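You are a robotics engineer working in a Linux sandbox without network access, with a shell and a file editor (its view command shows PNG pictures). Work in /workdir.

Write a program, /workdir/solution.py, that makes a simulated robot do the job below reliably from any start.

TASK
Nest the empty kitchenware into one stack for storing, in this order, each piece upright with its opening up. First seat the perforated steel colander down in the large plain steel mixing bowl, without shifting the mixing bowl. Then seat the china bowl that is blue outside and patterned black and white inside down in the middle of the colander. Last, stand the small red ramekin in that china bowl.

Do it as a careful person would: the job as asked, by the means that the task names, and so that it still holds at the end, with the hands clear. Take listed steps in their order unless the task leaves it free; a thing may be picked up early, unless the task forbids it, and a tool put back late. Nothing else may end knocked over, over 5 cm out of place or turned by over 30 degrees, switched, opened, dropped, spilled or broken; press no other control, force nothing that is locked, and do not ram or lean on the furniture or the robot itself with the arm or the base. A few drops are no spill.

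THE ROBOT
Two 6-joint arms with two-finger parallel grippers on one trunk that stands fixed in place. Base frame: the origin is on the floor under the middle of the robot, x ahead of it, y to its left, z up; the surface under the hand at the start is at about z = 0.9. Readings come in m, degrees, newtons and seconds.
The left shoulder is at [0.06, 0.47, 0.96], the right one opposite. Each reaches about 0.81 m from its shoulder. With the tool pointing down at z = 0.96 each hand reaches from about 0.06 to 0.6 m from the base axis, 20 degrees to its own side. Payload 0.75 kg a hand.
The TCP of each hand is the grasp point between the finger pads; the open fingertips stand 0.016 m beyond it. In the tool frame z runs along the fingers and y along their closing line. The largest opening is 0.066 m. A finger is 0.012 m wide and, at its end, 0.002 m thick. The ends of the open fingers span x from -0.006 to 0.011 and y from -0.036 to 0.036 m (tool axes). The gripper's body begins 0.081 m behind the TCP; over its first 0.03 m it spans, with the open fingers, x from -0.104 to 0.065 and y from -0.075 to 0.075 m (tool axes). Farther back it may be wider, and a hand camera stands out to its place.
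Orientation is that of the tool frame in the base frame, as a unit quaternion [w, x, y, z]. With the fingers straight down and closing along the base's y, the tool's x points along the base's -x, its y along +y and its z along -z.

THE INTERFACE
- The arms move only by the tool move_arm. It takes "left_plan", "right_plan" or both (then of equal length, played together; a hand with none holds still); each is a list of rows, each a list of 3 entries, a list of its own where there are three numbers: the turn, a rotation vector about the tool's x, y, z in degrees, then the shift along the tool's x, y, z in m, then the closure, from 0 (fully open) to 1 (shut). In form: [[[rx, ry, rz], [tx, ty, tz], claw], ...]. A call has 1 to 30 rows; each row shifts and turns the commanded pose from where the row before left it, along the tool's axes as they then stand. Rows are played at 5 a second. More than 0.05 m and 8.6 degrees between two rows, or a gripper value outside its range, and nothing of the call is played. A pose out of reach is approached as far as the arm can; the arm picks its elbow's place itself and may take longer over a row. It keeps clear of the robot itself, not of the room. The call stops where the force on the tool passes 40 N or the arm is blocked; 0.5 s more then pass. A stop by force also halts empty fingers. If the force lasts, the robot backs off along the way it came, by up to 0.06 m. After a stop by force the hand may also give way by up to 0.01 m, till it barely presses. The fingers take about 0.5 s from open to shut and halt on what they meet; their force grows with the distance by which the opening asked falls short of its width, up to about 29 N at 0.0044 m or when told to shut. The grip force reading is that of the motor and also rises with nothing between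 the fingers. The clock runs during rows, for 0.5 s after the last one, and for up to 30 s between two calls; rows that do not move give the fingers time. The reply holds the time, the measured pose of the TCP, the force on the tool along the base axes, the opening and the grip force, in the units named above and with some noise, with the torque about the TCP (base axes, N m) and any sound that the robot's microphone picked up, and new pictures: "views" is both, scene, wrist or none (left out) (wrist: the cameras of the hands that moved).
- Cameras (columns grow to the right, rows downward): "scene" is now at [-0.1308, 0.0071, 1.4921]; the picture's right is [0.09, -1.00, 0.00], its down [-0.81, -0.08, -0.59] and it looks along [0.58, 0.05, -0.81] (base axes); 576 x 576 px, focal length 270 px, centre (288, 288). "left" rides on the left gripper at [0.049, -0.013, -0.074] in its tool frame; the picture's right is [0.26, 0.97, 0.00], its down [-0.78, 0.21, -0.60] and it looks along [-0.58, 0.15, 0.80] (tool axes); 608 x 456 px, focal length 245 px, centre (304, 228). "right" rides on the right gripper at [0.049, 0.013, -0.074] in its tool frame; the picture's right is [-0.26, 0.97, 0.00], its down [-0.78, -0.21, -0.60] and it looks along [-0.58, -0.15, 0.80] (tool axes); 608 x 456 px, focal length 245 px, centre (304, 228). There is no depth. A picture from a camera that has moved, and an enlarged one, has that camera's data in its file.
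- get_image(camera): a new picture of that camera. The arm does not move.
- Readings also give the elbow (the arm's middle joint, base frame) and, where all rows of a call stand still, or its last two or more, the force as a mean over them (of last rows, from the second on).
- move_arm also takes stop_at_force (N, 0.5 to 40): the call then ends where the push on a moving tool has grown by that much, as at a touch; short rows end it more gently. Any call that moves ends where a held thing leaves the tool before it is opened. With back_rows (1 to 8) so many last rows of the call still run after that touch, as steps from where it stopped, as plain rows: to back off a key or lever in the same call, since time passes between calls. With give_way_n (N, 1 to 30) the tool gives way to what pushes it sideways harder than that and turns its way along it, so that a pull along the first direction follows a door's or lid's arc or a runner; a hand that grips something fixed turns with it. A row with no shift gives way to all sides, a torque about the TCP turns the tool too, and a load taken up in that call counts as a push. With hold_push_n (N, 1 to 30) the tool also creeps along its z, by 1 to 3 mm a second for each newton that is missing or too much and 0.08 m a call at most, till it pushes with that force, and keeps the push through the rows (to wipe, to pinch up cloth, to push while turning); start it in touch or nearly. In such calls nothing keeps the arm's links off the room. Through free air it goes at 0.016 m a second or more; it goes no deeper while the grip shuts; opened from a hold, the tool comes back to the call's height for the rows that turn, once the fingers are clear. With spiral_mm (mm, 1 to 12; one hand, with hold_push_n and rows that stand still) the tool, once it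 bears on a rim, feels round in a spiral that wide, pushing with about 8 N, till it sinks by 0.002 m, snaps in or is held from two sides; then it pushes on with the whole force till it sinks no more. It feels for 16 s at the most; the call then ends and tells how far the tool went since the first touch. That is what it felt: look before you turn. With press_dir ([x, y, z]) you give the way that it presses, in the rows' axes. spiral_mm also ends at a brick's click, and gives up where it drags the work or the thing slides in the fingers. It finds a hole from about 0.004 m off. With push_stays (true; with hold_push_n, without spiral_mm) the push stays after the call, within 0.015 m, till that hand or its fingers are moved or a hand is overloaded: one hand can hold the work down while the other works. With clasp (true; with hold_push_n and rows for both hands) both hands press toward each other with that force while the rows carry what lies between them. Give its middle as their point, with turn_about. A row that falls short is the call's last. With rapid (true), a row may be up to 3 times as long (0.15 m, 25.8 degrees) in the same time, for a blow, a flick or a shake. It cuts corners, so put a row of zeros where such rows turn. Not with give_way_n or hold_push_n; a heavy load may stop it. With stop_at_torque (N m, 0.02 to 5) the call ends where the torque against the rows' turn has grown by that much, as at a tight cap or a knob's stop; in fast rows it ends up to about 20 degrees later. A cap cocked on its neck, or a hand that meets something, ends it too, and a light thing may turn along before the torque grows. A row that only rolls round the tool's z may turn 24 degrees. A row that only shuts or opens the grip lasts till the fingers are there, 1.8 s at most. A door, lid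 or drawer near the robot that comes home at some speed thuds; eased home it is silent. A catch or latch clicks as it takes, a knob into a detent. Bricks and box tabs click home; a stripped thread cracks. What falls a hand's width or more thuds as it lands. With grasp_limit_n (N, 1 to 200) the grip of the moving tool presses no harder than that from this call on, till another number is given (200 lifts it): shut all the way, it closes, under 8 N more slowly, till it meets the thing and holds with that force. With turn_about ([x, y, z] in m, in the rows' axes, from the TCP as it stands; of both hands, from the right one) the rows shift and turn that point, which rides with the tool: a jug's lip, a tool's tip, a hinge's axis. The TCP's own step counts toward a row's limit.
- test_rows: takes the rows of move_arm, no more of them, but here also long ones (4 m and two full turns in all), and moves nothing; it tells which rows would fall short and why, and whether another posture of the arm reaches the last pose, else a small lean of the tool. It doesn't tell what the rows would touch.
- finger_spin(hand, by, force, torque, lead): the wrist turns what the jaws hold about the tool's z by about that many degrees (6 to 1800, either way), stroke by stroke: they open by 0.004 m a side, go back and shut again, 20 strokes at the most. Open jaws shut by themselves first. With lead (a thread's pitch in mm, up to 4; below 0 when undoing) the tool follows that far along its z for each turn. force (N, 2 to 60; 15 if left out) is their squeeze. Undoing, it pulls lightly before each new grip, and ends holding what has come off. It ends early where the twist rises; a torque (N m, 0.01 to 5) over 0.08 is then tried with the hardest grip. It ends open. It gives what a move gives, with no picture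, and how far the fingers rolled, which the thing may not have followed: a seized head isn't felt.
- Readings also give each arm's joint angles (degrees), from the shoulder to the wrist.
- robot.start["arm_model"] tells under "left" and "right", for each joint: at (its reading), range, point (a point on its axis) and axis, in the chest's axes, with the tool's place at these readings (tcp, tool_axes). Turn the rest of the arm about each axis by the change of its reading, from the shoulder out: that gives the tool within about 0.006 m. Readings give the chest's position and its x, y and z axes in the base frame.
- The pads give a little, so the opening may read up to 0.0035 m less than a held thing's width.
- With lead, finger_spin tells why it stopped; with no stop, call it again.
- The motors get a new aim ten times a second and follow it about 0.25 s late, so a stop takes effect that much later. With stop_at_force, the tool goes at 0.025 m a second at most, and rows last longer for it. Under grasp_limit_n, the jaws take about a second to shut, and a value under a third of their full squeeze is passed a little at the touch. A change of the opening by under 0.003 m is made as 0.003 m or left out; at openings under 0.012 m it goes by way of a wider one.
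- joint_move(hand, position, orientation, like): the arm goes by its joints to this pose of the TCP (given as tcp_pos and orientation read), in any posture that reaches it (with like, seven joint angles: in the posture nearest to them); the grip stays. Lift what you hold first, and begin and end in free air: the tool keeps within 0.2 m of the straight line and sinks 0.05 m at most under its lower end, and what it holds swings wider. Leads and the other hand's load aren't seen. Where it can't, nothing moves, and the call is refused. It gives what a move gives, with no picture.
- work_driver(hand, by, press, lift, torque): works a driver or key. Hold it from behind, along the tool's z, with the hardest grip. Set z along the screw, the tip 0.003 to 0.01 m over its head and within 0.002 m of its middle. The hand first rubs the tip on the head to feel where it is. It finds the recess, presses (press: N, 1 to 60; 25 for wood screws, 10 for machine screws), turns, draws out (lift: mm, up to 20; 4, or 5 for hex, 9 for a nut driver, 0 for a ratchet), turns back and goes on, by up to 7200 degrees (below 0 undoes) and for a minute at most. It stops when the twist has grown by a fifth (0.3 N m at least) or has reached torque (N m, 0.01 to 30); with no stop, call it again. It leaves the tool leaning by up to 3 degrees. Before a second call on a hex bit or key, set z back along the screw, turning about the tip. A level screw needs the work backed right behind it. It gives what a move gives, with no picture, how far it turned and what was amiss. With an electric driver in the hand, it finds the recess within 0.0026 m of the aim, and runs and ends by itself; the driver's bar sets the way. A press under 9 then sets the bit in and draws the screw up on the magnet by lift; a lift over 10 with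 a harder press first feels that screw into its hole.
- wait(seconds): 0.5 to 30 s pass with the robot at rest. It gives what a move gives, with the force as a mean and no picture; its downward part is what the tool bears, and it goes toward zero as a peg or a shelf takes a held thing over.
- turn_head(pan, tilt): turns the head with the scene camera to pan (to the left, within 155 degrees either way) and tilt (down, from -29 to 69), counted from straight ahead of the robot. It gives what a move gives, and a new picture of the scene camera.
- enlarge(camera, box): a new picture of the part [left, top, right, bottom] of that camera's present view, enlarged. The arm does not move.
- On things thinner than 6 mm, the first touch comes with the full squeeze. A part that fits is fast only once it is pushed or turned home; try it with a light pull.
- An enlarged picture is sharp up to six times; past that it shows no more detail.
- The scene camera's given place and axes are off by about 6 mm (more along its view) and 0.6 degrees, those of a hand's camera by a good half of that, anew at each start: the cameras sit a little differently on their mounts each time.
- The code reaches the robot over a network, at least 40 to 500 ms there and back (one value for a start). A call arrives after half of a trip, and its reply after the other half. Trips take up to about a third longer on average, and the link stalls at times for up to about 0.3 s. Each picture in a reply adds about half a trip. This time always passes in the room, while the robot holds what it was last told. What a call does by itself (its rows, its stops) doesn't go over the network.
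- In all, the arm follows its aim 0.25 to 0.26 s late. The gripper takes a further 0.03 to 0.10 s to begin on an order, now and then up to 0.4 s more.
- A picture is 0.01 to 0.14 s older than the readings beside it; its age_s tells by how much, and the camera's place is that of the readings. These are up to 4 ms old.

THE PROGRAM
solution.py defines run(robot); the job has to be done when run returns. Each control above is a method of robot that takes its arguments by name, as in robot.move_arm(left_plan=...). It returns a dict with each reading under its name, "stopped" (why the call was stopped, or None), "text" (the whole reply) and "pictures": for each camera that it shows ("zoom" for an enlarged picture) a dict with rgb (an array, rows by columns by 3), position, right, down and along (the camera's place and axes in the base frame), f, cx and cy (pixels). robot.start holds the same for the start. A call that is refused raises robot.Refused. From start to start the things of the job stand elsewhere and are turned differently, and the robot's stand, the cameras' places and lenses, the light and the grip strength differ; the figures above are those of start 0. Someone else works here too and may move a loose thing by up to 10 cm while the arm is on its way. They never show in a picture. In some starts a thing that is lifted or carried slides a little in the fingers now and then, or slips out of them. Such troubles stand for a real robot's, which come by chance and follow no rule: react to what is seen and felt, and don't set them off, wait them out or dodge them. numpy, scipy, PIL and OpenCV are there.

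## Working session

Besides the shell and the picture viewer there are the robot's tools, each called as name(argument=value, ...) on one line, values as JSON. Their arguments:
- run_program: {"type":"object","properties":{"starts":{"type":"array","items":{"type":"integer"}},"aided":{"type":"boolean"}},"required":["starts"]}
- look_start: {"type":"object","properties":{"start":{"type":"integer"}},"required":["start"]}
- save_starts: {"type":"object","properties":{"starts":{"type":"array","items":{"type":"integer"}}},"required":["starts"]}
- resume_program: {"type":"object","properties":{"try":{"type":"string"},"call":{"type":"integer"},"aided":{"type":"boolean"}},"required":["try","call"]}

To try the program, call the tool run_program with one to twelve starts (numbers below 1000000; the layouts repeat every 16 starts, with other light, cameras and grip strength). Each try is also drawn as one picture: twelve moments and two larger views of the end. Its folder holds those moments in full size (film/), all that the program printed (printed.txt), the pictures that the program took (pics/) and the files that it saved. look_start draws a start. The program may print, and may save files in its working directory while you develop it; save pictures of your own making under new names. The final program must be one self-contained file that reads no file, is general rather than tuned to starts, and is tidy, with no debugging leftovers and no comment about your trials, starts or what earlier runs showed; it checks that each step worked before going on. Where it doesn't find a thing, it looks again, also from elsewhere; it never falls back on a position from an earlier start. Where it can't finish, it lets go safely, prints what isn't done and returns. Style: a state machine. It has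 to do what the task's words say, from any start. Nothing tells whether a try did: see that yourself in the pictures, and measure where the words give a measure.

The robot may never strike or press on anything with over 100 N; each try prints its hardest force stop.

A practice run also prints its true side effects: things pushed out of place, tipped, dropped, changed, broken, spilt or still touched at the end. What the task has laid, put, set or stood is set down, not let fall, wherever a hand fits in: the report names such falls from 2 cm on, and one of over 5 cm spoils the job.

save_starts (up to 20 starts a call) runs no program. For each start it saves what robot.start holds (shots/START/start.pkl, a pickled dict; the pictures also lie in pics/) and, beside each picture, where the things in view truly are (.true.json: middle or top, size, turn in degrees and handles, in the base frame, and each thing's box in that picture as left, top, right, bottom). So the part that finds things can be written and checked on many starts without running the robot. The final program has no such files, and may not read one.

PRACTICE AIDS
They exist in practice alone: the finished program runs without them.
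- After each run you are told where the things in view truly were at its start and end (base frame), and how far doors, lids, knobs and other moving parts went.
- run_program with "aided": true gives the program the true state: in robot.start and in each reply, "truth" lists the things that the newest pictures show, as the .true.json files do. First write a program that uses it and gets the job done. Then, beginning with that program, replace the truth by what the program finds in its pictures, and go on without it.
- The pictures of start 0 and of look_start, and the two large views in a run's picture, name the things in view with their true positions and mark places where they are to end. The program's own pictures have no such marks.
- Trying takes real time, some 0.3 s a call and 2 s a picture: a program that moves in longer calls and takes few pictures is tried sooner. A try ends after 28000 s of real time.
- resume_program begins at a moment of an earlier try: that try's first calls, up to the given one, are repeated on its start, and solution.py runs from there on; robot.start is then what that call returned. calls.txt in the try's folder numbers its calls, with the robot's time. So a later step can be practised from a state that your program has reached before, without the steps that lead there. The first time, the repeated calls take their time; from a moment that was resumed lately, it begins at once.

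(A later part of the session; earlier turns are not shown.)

```bash
cd /workdir/dev && wc -l p*.py dev_tail.py && cat p1_base.py p2_vision.py
```

```text
  176 p1_base.py
  218 p2_vision.py
  154 p3_arm.py
  124 p4_plan.py
  382 p5_job.py
  101 dev_tail.py
 1155 total
"""Nest the colander, the china bowl and the ramekin in the steel mixing bowl.

Every piece is round, so it is found by fitting its rim to a picture, and it is
carried by a pinch on the side of its rim that faces the shoulder.
"""
from collections import namedtuple
from copy import copy
from dataclasses import dataclass
from itertools import combinations, product

import cv2
import numpy as np
from scipy.spatial.transform import Rotation

UP = np.array([0.0, 0.0, 1.0])
COUNTER_Z = 0.9
WORK_AREA = ((0.17, 0.86), (-0.66, 0.62))       # x and y limits of the search
FULL_GAP = 0.066
TIP = 0.016                     # fingertips beyond the TCP

Rim = namedtuple('Rim', 'centre axis')      # middle of a piece's rim, and its up direction
Pose = namedtuple('Pose', 'p R')            # place, and axes as columns
Standing = namedtuple('Standing', 'ware rim')
UNMOVED = Pose(np.zeros(3), np.eye(3))


@dataclass(frozen=True)
class Ware:
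    """A round vessel. Lengths in m, heights from its foot, angles in degrees."""
    name: str
    rings: tuple                # (radius, depth under the rim) of the edges that a camera sees
    wall: tuple                 # (radius, height) of the outside, from the foot to the rim
    hollow: tuple               # the same for the inside
    pinch_depth: float = 0.0    # of the fingertips under the rim
    pinch_lean: float = 0.0     # of the fingers from the piece's axis, with the wall
    thickness: float = 0.0      # of the wall
    colour: str = ''            # of the outside, if it is not steel
    handle: tuple = ()          # (outward, sideways) along the wire of one of two handles

    @property
    def radius(self):
        return self.wall[-1][0]

    @property
    def height(self):
        return self.wall[-1][1]

    @property
    def extent(self):
        return max([self.radius] + [np.hypot(*corner) for corner in self.handle])

    def radius_at(self, height):
        radii, heights = np.transpose(self.wall)
        return np.interp(height, heights, radii)

    def floor_at(self, radius):
        return np.interp(radius, *np.transpose(self.hollow))


MIXING_BOWL = Ware(
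    'mixing bowl', rings=((0.1298, 0.0), (0.1215, 0.004)),
    wall=((0.047, 0), (0.063, 0.01), (0.085, 0.03), (0.102, 0.055), (0.115, 0.085), (0.1225, 0.12), (0.13, 0.125)),
    hollow=((0.045, 0.002), (0.06, 0.0095), (0.083, 0.03), (0.1, 0.055), (0.113, 0.085), (0.121, 0.121), (0.128, 0.125)))
COLANDER = Ware(
    'colander', rings=((0.1203, 0.0), (0.1122, 0.004)),
    wall=((0.06, 0), (0.056, 0.02), (0.082, 0.04), (0.096, 0.06), (0.107, 0.085), (0.113, 0.12), (0.12, 0.125)),
    hollow=((0.05, 0.023), (0.079, 0.04), (0.094, 0.06), (0.105, 0.085), (0.111, 0.121), (0.118, 0.125)),
    pinch_depth=0.028, pinch_lean=14, thickness=0.002,
    handle=((0.12, -0.032), (0.142, -0.026), (0.147, -0.019), (0.147, 0.019), (0.142, 0.026), (0.12, 0.032)))
CHINA_BOWL = Ware(
    'china bowl', rings=((0.0925, 0.0),),
    wall=((0.04, 0), (0.045, 0.006), (0.064, 0.02), (0.079, 0.036), (0.089, 0.055), (0.094, 0.075)),
    hollow=((0.04, 0.0065), (0.058, 0.02), (0.074, 0.036), (0.085, 0.055), (0.091, 0.075)),
    pinch_depth=0.026, pinch_lean=16, thickness=0.004, colour='blue')
RAMEKIN = Ware(
    'ramekin', rings=((0.043, 0.0),),
    wall=((0.04, 0), (0.043, 0.005), (0.045, 0.046)),
    hollow=((0.036, 0.005), (0.041, 0.046)),
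    pinch_depth=0.018, pinch_lean=4, thickness=0.005, colour='red')
ORDER = (MIXING_BOWL, COLANDER, CHINA_BOWL, RAMEKIN)


# ---------------------------------------------------------------- geometry

def unit(v):
    return v / np.maximum(np.linalg.norm(v, axis=-1, keepdims=True), 1e-12)


def dot(a, b):
    return np.sum(a * b, axis=-1)


def level_distance(a, b):
    return np.linalg.norm((a - b)[..., :2], axis=-1)


def turn(vector):
    return Rotation.from_rotvec(vector).as_matrix()


def turn_vector(matrix):
    return Rotation.from_matrix(matrix).as_rotvec()


def degrees_between(a, b):
    return np.degrees(np.arccos(np.clip(dot(a, b), -1, 1)))


def swing(a, b):
    """The least rotation that takes the direction a to b."""
    return turn(unit(np.cross(a, b)) * np.radians(degrees_between(a, b)))


def wrapped(angle):
    return (angle + np.pi) % (2 * np.pi) - np.pi


def bearing(vector):
    return np.arctan2(vector[1], vector[0])


def heading(angle):
    return np.array([np.cos(angle), np.sin(angle), 0.0])


def round_angles(count):
    return np.arange(count) * 2 * np.pi / count


def plane_axes(axis):
    """Two directions across an axis; the base's x and y for an upright one."""
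    first = unit(np.cross([0.0, 1.0, 1e-6], axis))
    return first, np.cross(axis, first)


def spokes(axis, angles):
    """Directions across one axis or many, at these angles round it."""
    first, second = plane_axes(axis)
    return np.cos(angles)[:, None] * first[..., None, :] + np.sin(angles)[:, None] * second[..., None, :]


def placed(pose, points):
    return pose.p + points @ pose.R.T


def chained(outer, inner):
    return Pose(placed(outer, inner.p), outer.R @ inner.R)


def inverse(pose):
    return Pose(-pose.R.T @ pose.p, pose.R.T)


def rim_of(frame):
    return Rim(frame.p, frame.R[:, 2])


def rim_frame(rim, outward):
    """The frame at the middle of a rim, with z along its axis and x toward the pinch."""
    x = unit(outward - rim.axis * (outward @ rim.axis))
    return Pose(rim.centre, np.column_stack([x, np.cross(rim.axis, x), rim.axis]))


def foot_of(ware, rim):
    return rim.centre - ware.height * rim.axis


def rim_points(ware, rim):
    return rim.centre + ware.extent * spokes(rim.axis, round_angles(24))


def ware_points(ware):
    """Points all over the outside of a piece, in its rim frame."""
    heights = np.unique(np.r_[np.arange(0, ware.height, 0.005), np.array(ware.wall)[:, 1]])
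    rings = ware.radius_at(heights)[:, None, None] * spokes(UP, round_angles(36))
    return (rings + (heights - ware.height)[:, None, None] * UP).reshape(-1, 3)


# ---------------------------------------------------------------- pictures

def sample(image, pixels):
    """Values of an image at any array of pixel places; zero outside it."""
    flat = np.clip(np.nan_to_num(pixels), -9, 9999).astype(np.float32).reshape(-1, 2)
    count = len(flat)
    flat = np.pad(flat, ((0, -count % 512), (0, 0))).reshape(-1, 512, 2)
    values = cv2.remap(image, flat, None, cv2.INTER_LINEAR).reshape((-1,) + image.shape[2:])
    return values[:count].reshape(pixels.shape[:-1] + image.shape[2:])


class View:
    """A picture with its camera, its thinned edges and the part of it that nothing known hides."""

    def __init__(self, picture):
        self.rgb = np.asarray(picture['rgb'], np.float32)
        self.eye = np.array(picture['position'], float)
        self.axes = np.array([picture[key] for key in ('right', 'down', 'along')], float)
        self.focal = float(picture['f'])
        self.middle = np.array([picture['cx'], picture['cy']], float) - 0.5
        self.free = np.ones(self.rgb.shape[:2], np.float32)
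        self.fields = {}

    def move(self, motion):
        self.eye, self.axes = placed(motion, self.eye), self.axes @ motion.R.T

    def depth(self, points):
        return np.maximum((points - self.eye) @ self.axes[2], 1e-3)

    def pixel(self, points):
        return (points - self.eye) @ self.axes[:2].T * (self.focal / self.depth(points))[..., None] + self.middle

    def at_height(self, point, z):
        """Where the line of sight through a point meets a height."""
        return self.eye + (point - self.eye) * (z - self.eye[2]) / (point[2] - self.eye[2])

    def cover(self, points, margin):
        """The part of the picture behind the convex body with these corners, and margin (m) round it."""
        covered = np.zeros_like(self.free)
        points = points[self.depth(points) > 0.004]
        if len(points) > 2:
            hull = cv2.convexHull(np.clip(self.pixel(points), -9999, 9999).astype(np.int32))
            cv2.fillConvexPoly(covered, hull, 1)
            cv2.polylines(covered, [hull], True, 1, 1 + int(2 * margin * self.focal / self.depth(points).max()))
        return covered

    def hide(self, covered):
        self.free, self.fields = self.free * (1 - covered), {}

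    def past(self, ware, rim):
        """This view without what a piece hides."""
        view = copy(self)
        view.hide(self.cover(placed(rim_frame(rim, self.eye - rim.centre), ware_points(ware)), 0.002))
        return view

    def into(self, ware, rim):
        """This view without the near wall of a piece, for a look at what is in it."""
        frame, points = rim_frame(rim, self.eye - rim.centre), ware_points(ware)
        opening = rim.centre + (ware.radius - 0.005) * spokes(rim.axis, round_angles(72))
        view = copy(self)
        view.hide(self.cover(placed(frame, points[points[:, 0] > 0]), 0.002) * (1 - self.cover(opening, 0)))
        return view

    def edges(self, blur):
        """Thin edges, as their strength times the cosine and sine of twice their normal's angle."""
        if not self.fields:
            image = cv2.GaussianBlur(np.log(self.rgb + 14), (0, 0), 1.0)
            gx = cv2.Sobel(image, cv2.CV_32F, 1, 0, scale=1 / 8)
            gy = cv2.Sobel(image, cv2.CV_32F, 0, 1, scale=1 / 8)
            field = cv2.GaussianBlur(np.dstack([dot(gx, gx) - dot(gy, gy), 2 * dot(gx, gy)]), (0, 0), 0.8)
            power = np.linalg.norm(field, axis=-1)
            angle = np.arctan2(field[..., 1], field[..., 0]) / 2
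            step = np.dstack([np.cos(angle), np.sin(angle)])
            grid = np.dstack(np.meshgrid(np.arange(power.shape[1]), np.arange(power.shape[0])))
            crest = (power >= sample(power, grid + step)) & (power > sample(power, grid - step))
            floor = max(0.045 ** 2, 6 * np.median(power))
            self.fields[0] = (field * (crest * self.free / (power + floor))[..., None]).astype(np.float32)
        if blur not in self.fields:
            self.fields[blur] = cv2.GaussianBlur(self.fields[0], (0, 0), blur) * float(blur * np.sqrt(2 * np.pi))
        return self.fields[blur]

    def share_of(self, colour, points):
        """For each row of points, the share of those in free view that have this colour."""
        pixels = self.pixel(points)
        red, green, blue = np.moveaxis(sample(self.rgb, pixels) + 3, -1, 0)
        if colour == 'blue':
            hit = (blue > 1.5 * red) & (blue > 1.15 * green)
        elif colour == 'red':
            hit = (red > 2.3 * green) & (red > 2.0 * blue)
        else:
            hit = (blue > 0.6 * red) & (blue < 1.3 * red) & (green > 25)
        seen = sample(self.free, pixels) > 0.5
        return (hit & seen).sum(-1) / np.maximum(seen.sum(-1), 0.3 * seen.shape[-1])


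class Outline:
    """Rows of points with the direction of an edge through each, as a view would show them."""

    def __init__(self, view, points, tangents):
        self.view, self.points = view, points
        self.normals = unit(np.cross(tangents, points - view.eye))
        across = self.normals @ view.axes[:2].T
        self.metres = np.linalg.norm(across, axis=-1) * view.depth(points) / view.focal
        self.across = unit(across)
        self.pixels = view.pixel(points)
        self.seen = sample(view.free, self.pixels) > 0.5

    @classmethod
    def of_rims(cls, view, ware, centres, axes, count):
        """The rim edges of a piece, one row for each pose."""
        radial = spokes(axes, round_angles(count))
        axes, centres = axes[:, None], centres[:, None]
        points = np.concatenate([centres + r * radial - depth * axes for r, depth in ware.rings], 1)
        radial = np.tile(radial, (1, len(ware.rings), 1))
        outline = cls(view, points, np.cross(axes, radial))
        flange_shows = dot(0.45 * radial - 0.89 * axes, unit(points - view.eye)) > 0.4
        outline.seen[:, count:] &= flange_shows[:, count:]
        return outline

    def response(self, blur, offsets):
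        """How much edge of the right direction lies so many pixels beside each point."""
        field = sample(self.view.edges(blur), self.pixels[:, :, None] + offsets[:, None] * self.across[:, :, None])
        x, y = self.across[..., :1], self.across[..., 1:]
        return np.clip(field[..., 0] * (x * x - y * y) + field[..., 1] * 2 * x * y, 0, None) * self.seen[..., None]

    def hits(self, blur):
        """For each row, how many of its points lie on edges."""
        return np.minimum(self.response(blur, np.zeros(1))[..., 0] / 0.8, 1).sum(1)


def support(outlines, blur, least=0.3):
    """For each row of the outlines, the share of it in view that lies on edges; least is the share due in view."""
    seen = np.concatenate([outline.seen for outline in outlines], 1)
    return sum(outline.hits(blur) for outline in outlines) / np.maximum(seen.sum(1), least * seen.shape[1])


def fit_rim(views, ware, guess, shift, tilt, least=0.3):
    """The pose that lays a piece's rim best on the edges of these views, or None if it doesn't show.

    shift (m; one figure, or one for each axis) and tilt (degrees) tell how far off the guess may be.
    """
    spread = np.r_[np.broadcast_to(shift, 3), np.radians([tilt, tilt])]
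    first, second = plane_axes(guess.axis)
    state = np.random.default_rng(0).normal(size=(150, 5)) * spread
    state[0] = 0
    offsets = np.arange(-3.0, 4.0)

    def poses():
        return guess.centre + state[:, :3], unit(guess.axis + state[:, 3:4] * first + state[:, 4:] * second)

    for blur, rounds, count, keep in ((6, 3, 48, 0.7), (3, 4, 48, 0.4), (1.6, 5, 96, 0.3), (1.0, 5, 180, 0)):
        for _ in range(rounds):
            centres, axes = poses()
            stiffness, force = np.diag(spread ** -2), -(state / spread ** 2)[..., None]
            for view in views:
                outline = Outline.of_rims(view, ware, centres, axes, count)
                pull = outline.response(blur, offsets * blur) ** 2 * np.exp(-offsets ** 2 / 6)
                total = pull.sum(-1) + 1e-9
                miss = pull @ offsets / total * blur * outline.metres
                weight = np.minimum(total, 1) / (blur * outline.metres + 1e-6) ** 2 * 24 / count
                lever = outline.points - centres[:, None]
                rise = dot(outline.normals, axes[:, None])
                slopes = np.dstack([outline.normals, -rise * (lever @ first), -rise * (lever @ second)])
                weighted = (slopes * weight[..., None]).transpose(0, 2, 1)
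                stiffness, force = stiffness + weighted @ slopes, force + weighted @ miss[..., None]
            state = state + np.linalg.solve(stiffness, force)[..., 0]
        scores = support([Outline.of_rims(view, ware, *poses(), count) for view in views], max(blur * 0.7, 1.2), least)
        order = np.argsort(0.004 * np.sum((state / spread) ** 2, 1) - scores)[:max(1, int(keep * len(state)))]
        state = state[order]
    centres, axes = poses()
    return judged(ware, Rim(centres[0], axes[0]), scores[order[0]])


def judged(ware, rim, score):
    return rim if score > (0.5 if ware.colour else 0.33) else None


def colour_match(view, ware, centres, axis=UP):
    """How well places in a view show a piece's coloured wall (facing the camera) and its white inside."""
    toward = unit(np.cross(axis, np.cross(view.eye - centres, axis)))[:, None]
    angles = np.linspace(-1.1, 1.1, 9)[:, None]
    near = np.cos(angles) * toward + np.sin(angles) * np.cross(axis, toward)
    outside = [centres[:, None] + ware.radius_at(ware.height - depth) * near - depth * axis for depth in (0.012, 0.022)]
    inside = [centres[:, None] - part * ware.radius * near for part in (0.6, 0.8)]
    return view.share_of(ware.colour, np.concatenate(outside, 1)) * view.share_of('white', np.concatenate(inside, 1))


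def likely_places(view, ware, z, area, count):
    """The places in an area where a view is most like an upright piece with its rim at the height z."""
    step = 0.005
    xs, ys = (np.arange(low, high, step) for low, high in area)
    centres = np.stack(np.meshgrid(xs, ys, [z], indexing='ij'), -1).reshape(-1, 3)
    blur = float(np.clip(np.round(0.003 * view.focal / np.median(view.depth(centres)), 1), 1.2, 6))
    score = np.concatenate([support([Outline.of_rims(view, ware, part, UP[None], 40)], blur)
                            for part in np.array_split(centres, 1 + len(centres) // 4000)])
    if ware.colour:
        score = score * (0.3 + colour_match(view, ware, centres))
    places = []
    for _ in range(count):
        places.append(centres[score.argmax()])
        score[level_distance(centres, places[-1]) < 0.6 * ware.radius] = -1
    return places


def find_handles(view, ware, rim):
    """The bearing of a piece's pair of handles, and how well they show there."""
    corners = np.array(ware.handle)
    along = np.concatenate([np.linspace(a, b, 6, endpoint=False) for a, b in zip(corners, corners[1:])])
    wire = np.concatenate([along[2:], -along[2:]])
    runs = np.tile(unit(np.gradient(along, axis=0))[2:], (2, 1))
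    angles = np.radians(np.arange(0.0, 180.0, 1.5))
    outward, sideways = spokes(rim.axis, angles)[:, None], spokes(rim.axis, angles + np.pi / 2)[:, None]
    outline = Outline(view, rim.centre - 0.005 * rim.axis + wire[:, :1] * outward + wire[:, 1:] * sideways,
                      runs[:, :1] * outward + runs[:, 1:] * sideways)
    score = support([outline], 3.0)
    return angles[score.argmax()], score.max() - np.median(score)
```

```bash
cd /workdir/dev && cat p3_arm.py p4_plan.py
```

```text
# ---------------------------------------------------------------- the arms

EMPTY_GAP = 0.0007              # shut fingers that read less hold nothing


def box(xs, ys, zs):
    return np.array(list(product(xs, ys, zs)), float)


def fingers(gap):
    """Corners of the two wedge-shaped fingers in the tool frame."""
    corners = np.concatenate([box((-0.004, 0.009), (0, 0.002), (TIP,)),
                              box((-0.028, 0.028), (0.005, 0.026), (-0.052,)),
                              box((-0.02, 0.02), (0.007, 0.026), (-0.08,))]) + [0, gap / 2, 0]
    return corners, corners * [1, -1, 1]


GRIPPER_BODY = (box((-0.021, 0.021), (-0.077, 0.077), (-0.079, -0.107)),        # rail
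                box((0.02, 0.064), (-0.025, 0.025), (-0.074, -0.1)),            # hand camera
                box((-0.124, -0.04), (-0.025, 0.025), (-0.096, -0.145)),        # bracket opposite it
                box((-0.04, 0.04), (-0.035, 0.035), (-0.107, -0.22)))           # wrist


def hand_points(gap):
    """Points all over the gripper, in the tool frame."""
    points = [np.linspace(a, b, 25 if max(a[2], b[2]) > 0 else 7)
              for part in fingers(gap) + GRIPPER_BODY for a, b in combinations(part, 2)]
    points = np.unique(np.concatenate(points).round(4), axis=0)
    return points[np.unique((points / [0.006, 0.002, 0.003]).round(), axis=0, return_index=True)[1]]


def backed(pose, distance):
    """The pose drawn back along the fingers."""
    return Pose(pose.p - distance * pose.R[:, 2], pose.R)


class Setback(Exception):
    """A step did not work."""


class Arm:
    """One arm: what it reaches, what it last read, and moves through poses of the TCP."""

    def __init__(self, robot, hand):
        self.robot, self.hand = robot, hand
        self.sign = 1 if hand == 'left' else -1
        model = robot.start['arm_model'][hand]
        shoulder, elbow, wrist = (np.array(model['point'][joint]) for joint in (1, 3, 5))
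        self.shoulder = robot.start['chest position'] + shoulder @ np.array(robot.start['chest axes'])
        self.span = np.linalg.norm(elbow - shoulder) + np.linalg.norm(wrist - elbow) - 0.017
        self.hand_length = np.linalg.norm(model['tcp'] - wrist)
        self.rest = Pose(self.shoulder + [0.24, 0, 0.2], np.diag([-1.0, 1.0, -1.0]))
        self.read(robot.start)
        self.aim = self.pose            # the commanded pose
        self.opening = FULL_GAP         # the commanded gap

    def read(self, reply):
        w, x, y, z = reply[self.hand + '_orientation']
        self.pose = Pose(np.array(reply[self.hand + '_tcp_pos']), Rotation.from_quat([x, y, z, w]).as_matrix())
        self.elbow = np.array(reply[self.hand + '_elbow'])
        self.gap = reply[self.hand + '_finger_gap']

    @property
    def holding(self):
        return self.opening == 0 and self.gap > EMPTY_GAP

    def wrist(self, pose):
        return pose.p - self.hand_length * pose.R[:, 2]

    def overreach(self, pose):
        """By how much a pose is too far away; below zero if it is within reach."""
        return np.linalg.norm(self.wrist(pose) - self.shoulder) - self.span

    def crowds_shoulder(self, pose):
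        rail = placed(pose, GRIPPER_BODY[0])
        return level_distance(rail, self.shoulder).min() < 0.11 and rail[:, 2].min() < self.shoulder[2] + 0.15

    def leant(self, pose, pivot):
        """The pose, turned about a point so that the wrist comes toward the shoulder, until it is within reach."""
        step = turn(np.radians(1.0) * heading(bearing(self.shoulder - pivot) + np.pi / 2))
        for _ in range(50):
            if self.overreach(pose) <= 0:
                break
            pose = Pose(pivot + step @ (pose.p - pivot), step @ pose.R)
        return pose

    def lookout(self, target):
        """A pose on this arm's side from which the hand camera looks down on a place."""
        inward = heading(bearing(self.shoulder - target))
        distance = np.clip(level_distance(self.shoulder, target) - 0.2, 0.1, 0.36)
        for height in np.arange(1.36, 1.2, -0.01):
            pitch = min(np.arctan2(height - target[2], distance) + np.radians(22), np.radians(100))
            along, sideways = -np.cos(pitch) * inward - np.sin(pitch) * UP, np.cross(inward, UP)
            axes = np.column_stack([np.cross(sideways, along), sideways, along])
            pose = Pose(target + distance * inward + (height - target[2]) * UP + axes @ [-0.05, 0, 0.075], axes)
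            if self.overreach(pose) < -0.01:
                break
        return pose

    def parts(self):
        """The gripper and the forearm as convex bodies."""
        forearm = np.concatenate([joint + box(*[(-0.035, 0.035)] * 3) for joint in (self.wrist(self.pose), self.elbow)])
        return [placed(self.pose, part) for part in fingers(self.gap) + GRIPPER_BODY] + [forearm]

    def row(self, goal):
        step = chained(inverse(self.aim), goal)
        self.aim = goal
        return [np.degrees(turn_vector(step.R)).tolist(), step.p.tolist(), 1 - self.opening / FULL_GAP]

    def play(self, poses):
        """Command these poses, one a row."""
        for first in range(0, len(poses), 30):
            before = self.aim
            try:
                reply = self.robot.move_arm(**{self.hand + '_plan': [self.row(p) for p in poses[first:first + 30]]})
            except self.robot.Refused as refusal:
                self.aim = before
                raise Setback(f'a move was refused: {refusal}')
            self.read(reply)
            if reply['stopped']:
                self.aim = self.pose
                raise Setback(f'a move was stopped: {reply["stopped"]}')

    def travel(self, goals, step=0.03):
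        """Go through poses at up to step m a row, easing in and out."""
        path = [self.aim] + goals
        turns = [turn_vector(a.R.T @ b.R) for a, b in zip(path, path[1:])]
        marks = np.cumsum([0] + [max(np.linalg.norm(b.p - a.p) / step,
                                     np.degrees(np.linalg.norm(spin)) / min(7.0, 300 * step), 1e-6)
                                 for a, b, spin in zip(path, path[1:], turns)])
        speeds = np.ones(int(np.ceil(marks[-1])) + 1)
        speeds[[0, -1]] = 0.5
        poses = []
        for mark in np.cumsum(speeds) / speeds.sum() * marks[-1]:
            leg = min(np.searchsorted(marks, mark), len(goals)) - 1
            part = (mark - marks[leg]) / (marks[leg + 1] - marks[leg])
            a, b = path[leg], path[leg + 1]
            poses.append(Pose(a.p + part * (b.p - a.p), a.R @ turn(part * turns[leg])))
        self.play(poses + poses[-1:])

    def steer(self, goals, step):
        """Travel with the command as far beyond each goal as the soft arm now trails it."""
        lead, twist = np.clip(self.aim.p - self.pose.p, -0.035, 0.035), self.aim.R @ self.pose.R.T
        self.travel([Pose(goal.p + lead, twist @ goal.R) for goal in goals], step)

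    def set_gap(self, opening):
        self.opening = opening
        self.play([self.aim] * 5)

    def park(self):
        if np.linalg.norm(self.aim.p - self.rest.p) > 0.01:
            self.travel([self.rest], 0.04)


# ---------------------------------------------------------------- planning

APPROACH_GAP = 0.046
RELEASE_GAP = 0.014
HOVER = 0.045                   # fingertips over the rim for the look before a pinch
CLEARANCE = 0.04                # of what is carried, over the stack

Pinch = namedtuple('Pinch', 'arm outward astride grip cost')      # tool poses in the rim frame: open, and shut
Seating = namedtuple('Seating', 'frame side rise cost')


def headroom(points, things, margin):
    """How far points could sink before one comes within margin (sideways) of these pieces or the counter."""
    room = points[:, 2].min() - COUNTER_Z
    for ware, rim in things:
        offsets = points - rim.centre
        height = offsets @ rim.axis
        distance = np.sqrt(np.maximum(dot(offsets, offsets) - height ** 2, 0))
        over = distance < ware.extent + margin
        if over.any():
            room = min(room, np.min(height[over] + ware.height - ware.floor_at(distance[over] + margin)))
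    return room


def top_of(things):
    return max(rim_points(*thing)[:, 2].max() for thing in things)


def seat_in(taker, ware):
    """The rim of a piece that is seated in another."""
    return Rim(foot_of(*taker) + taker.ware.floor_at(ware.wall[0][0]) * taker.rim.axis + ware.height * UP, UP)


def nominal_grip(arm, ware, skew, lean=0.0):
    """The tool in the rim frame when it pinches the wall, leaning by skew along it and by lean more than it does."""
    half = ware.pinch_depth / 2
    on_wall = np.array([ware.radius_at(ware.height - half) - ware.thickness / 2, 0, -half])
    upright = np.column_stack([[0, arm.sign, 0], [arm.sign, 0, 0], -UP])
    axes = turn([0, np.radians(ware.pinch_lean + lean), 0]) @ turn([np.radians(arm.sign * skew), 0, 0]) @ upright
    return Pose(on_wall + (half - TIP) * axes[:, 2], axes)


def plan_seating(arm, ware, grip, read_grip, stack, side=None):
    """The lowest, most central and level pose for a held piece at which the fingers can open inside the stack.

    grip is the true pose of the tool in the rim frame, read_grip the one by the arm's readings;
    side is the bearing of the pinch, if that is settled.
    """
    foot = foot_of(ware, seat_in(stack[-1], ware))
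    home = bearing(arm.shoulder - foot)
    body, hand = ware_points(ware), placed(grip, hand_points(RELEASE_GAP))
    if side is None:
        choices = product(home + np.radians(np.arange(-70, 71, 10)), range(-24, 13, 3), (0.0,))
    else:
        choices = product((side,), range(-24, 13), (-0.004, -0.002, 0.0, 0.002))
    seatings = []
    for side, tip, off in choices:
        axes = turn(side * UP) @ turn([0, -np.radians(tip), 0])
        frame = Pose(foot + off * heading(side) + ware.height * axes[:, 2], axes)
        touch = -headroom(placed(frame, body), stack, 0.0)
        rise = max(touch, 0.005 - headroom(placed(frame, hand), stack, 0.003))
        frame = Pose(frame.p + rise * UP, axes)
        over = arm.overreach(chained(frame, read_grip))
        cost = (rise + (rise - touch) + abs(off) + 0.0002 * abs(tip) + 0.001 * abs(wrapped(side - home))
                + 0.05 * max(0, over + 0.03) + 5 * max(0, over))
        seatings.append(Seating(frame, side, rise, cost))
    return min(seatings, key=lambda seating: seating.cost)


def plan_pinch(arm, ware, rim, handles, stack, others):
    """The most natural pinch on a piece that this arm reaches, clear of its handles and of the other pieces.

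    The fingers lean along the rim as much as the arm needs to reach into the stack afterwards.
    """
    grips = {skew: nominal_grip(arm, ware, skew) for skew in (0, 9, 18, 27)}
    costs = {skew: 0.00005 * skew + plan_seating(arm, ware, grip, grip, stack).cost for skew, grip in grips.items()}
    home = bearing(arm.shoulder - rim.centre)
    points = hand_points(APPROACH_GAP)

    def cost(skew, off, lean):
        return costs[skew] + 0.00002 * abs(off) + 0.5 * ware.radius * np.radians(lean)

    for skew, off, lean in sorted(product(grips, range(-75, 76, 5), range(0, 40, 3)), key=lambda c: cost(*c)):
        side = home + np.radians(off)
        if handles is not None and abs(wrapped(2 * (side - handles))) / 2 < np.radians(36):
            continue
        pose = chained(rim_frame(rim, heading(side)), nominal_grip(arm, ware, skew, lean))
        way_in = [pose, backed(pose, 0.035), backed(pose, ware.pinch_depth + HOVER)]
        if max(map(arm.overreach, way_in)) > 0 or arm.crowds_shoulder(pose):
            continue
        if min(headroom(placed(step, points), stack + others, 0.006) for step in way_in) > 0.005:
            return Pinch(arm, heading(side), nominal_grip(arm, ware, skew, lean), grips[skew], cost(skew, off, lean))
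    return None


def carrying(arm, ware, grip, frame):
    """The tool's pose for a held piece in this rim frame, tipped as much more as the arm needs to reach it."""
    return arm.leant(chained(frame, grip), frame.p - ware.height / 2 * frame.R[:, 2])


def passing_over(arm, ware, grip, place, side, top):
    """The tool's pose that holds a piece over a place, with the piece and the hand clear of the height top."""
    points = np.concatenate([placed(inverse(grip), ware_points(ware)), hand_points(0)])
    frame = Pose(np.r_[place[:2], top + CLEARANCE + ware.height], turn(side * UP))
    for _ in range(3):
        pose = carrying(arm, ware, grip, frame)
        frame = Pose(frame.p + (top + CLEARANCE - placed(pose, points)[:, 2].min()) * UP, frame.R)
    return pose


def swing_over(arm, ware, grip, place, side, top):
    """Poses that carry a held piece to a place, on an arc round the shoulder."""
    start = chained(arm.pose, inverse(grip))
    a, b = start.p - ware.height / 2 * start.R[:, 2] - arm.shoulder, place - arm.shoulder
    first_side = bearing(start.R[:, 0])
    poses = []
    for part in np.linspace(0, 1, 9)[1:]:
        angle = bearing(a) + part * wrapped(bearing(b) - bearing(a))
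        distance = np.hypot(*a[:2]) + part * (np.hypot(*b[:2]) - np.hypot(*a[:2]))
        poses.append(passing_over(arm, ware, grip, arm.shoulder + distance * heading(angle),
                                  first_side + part * wrapped(side - first_side), top))
    return poses
```

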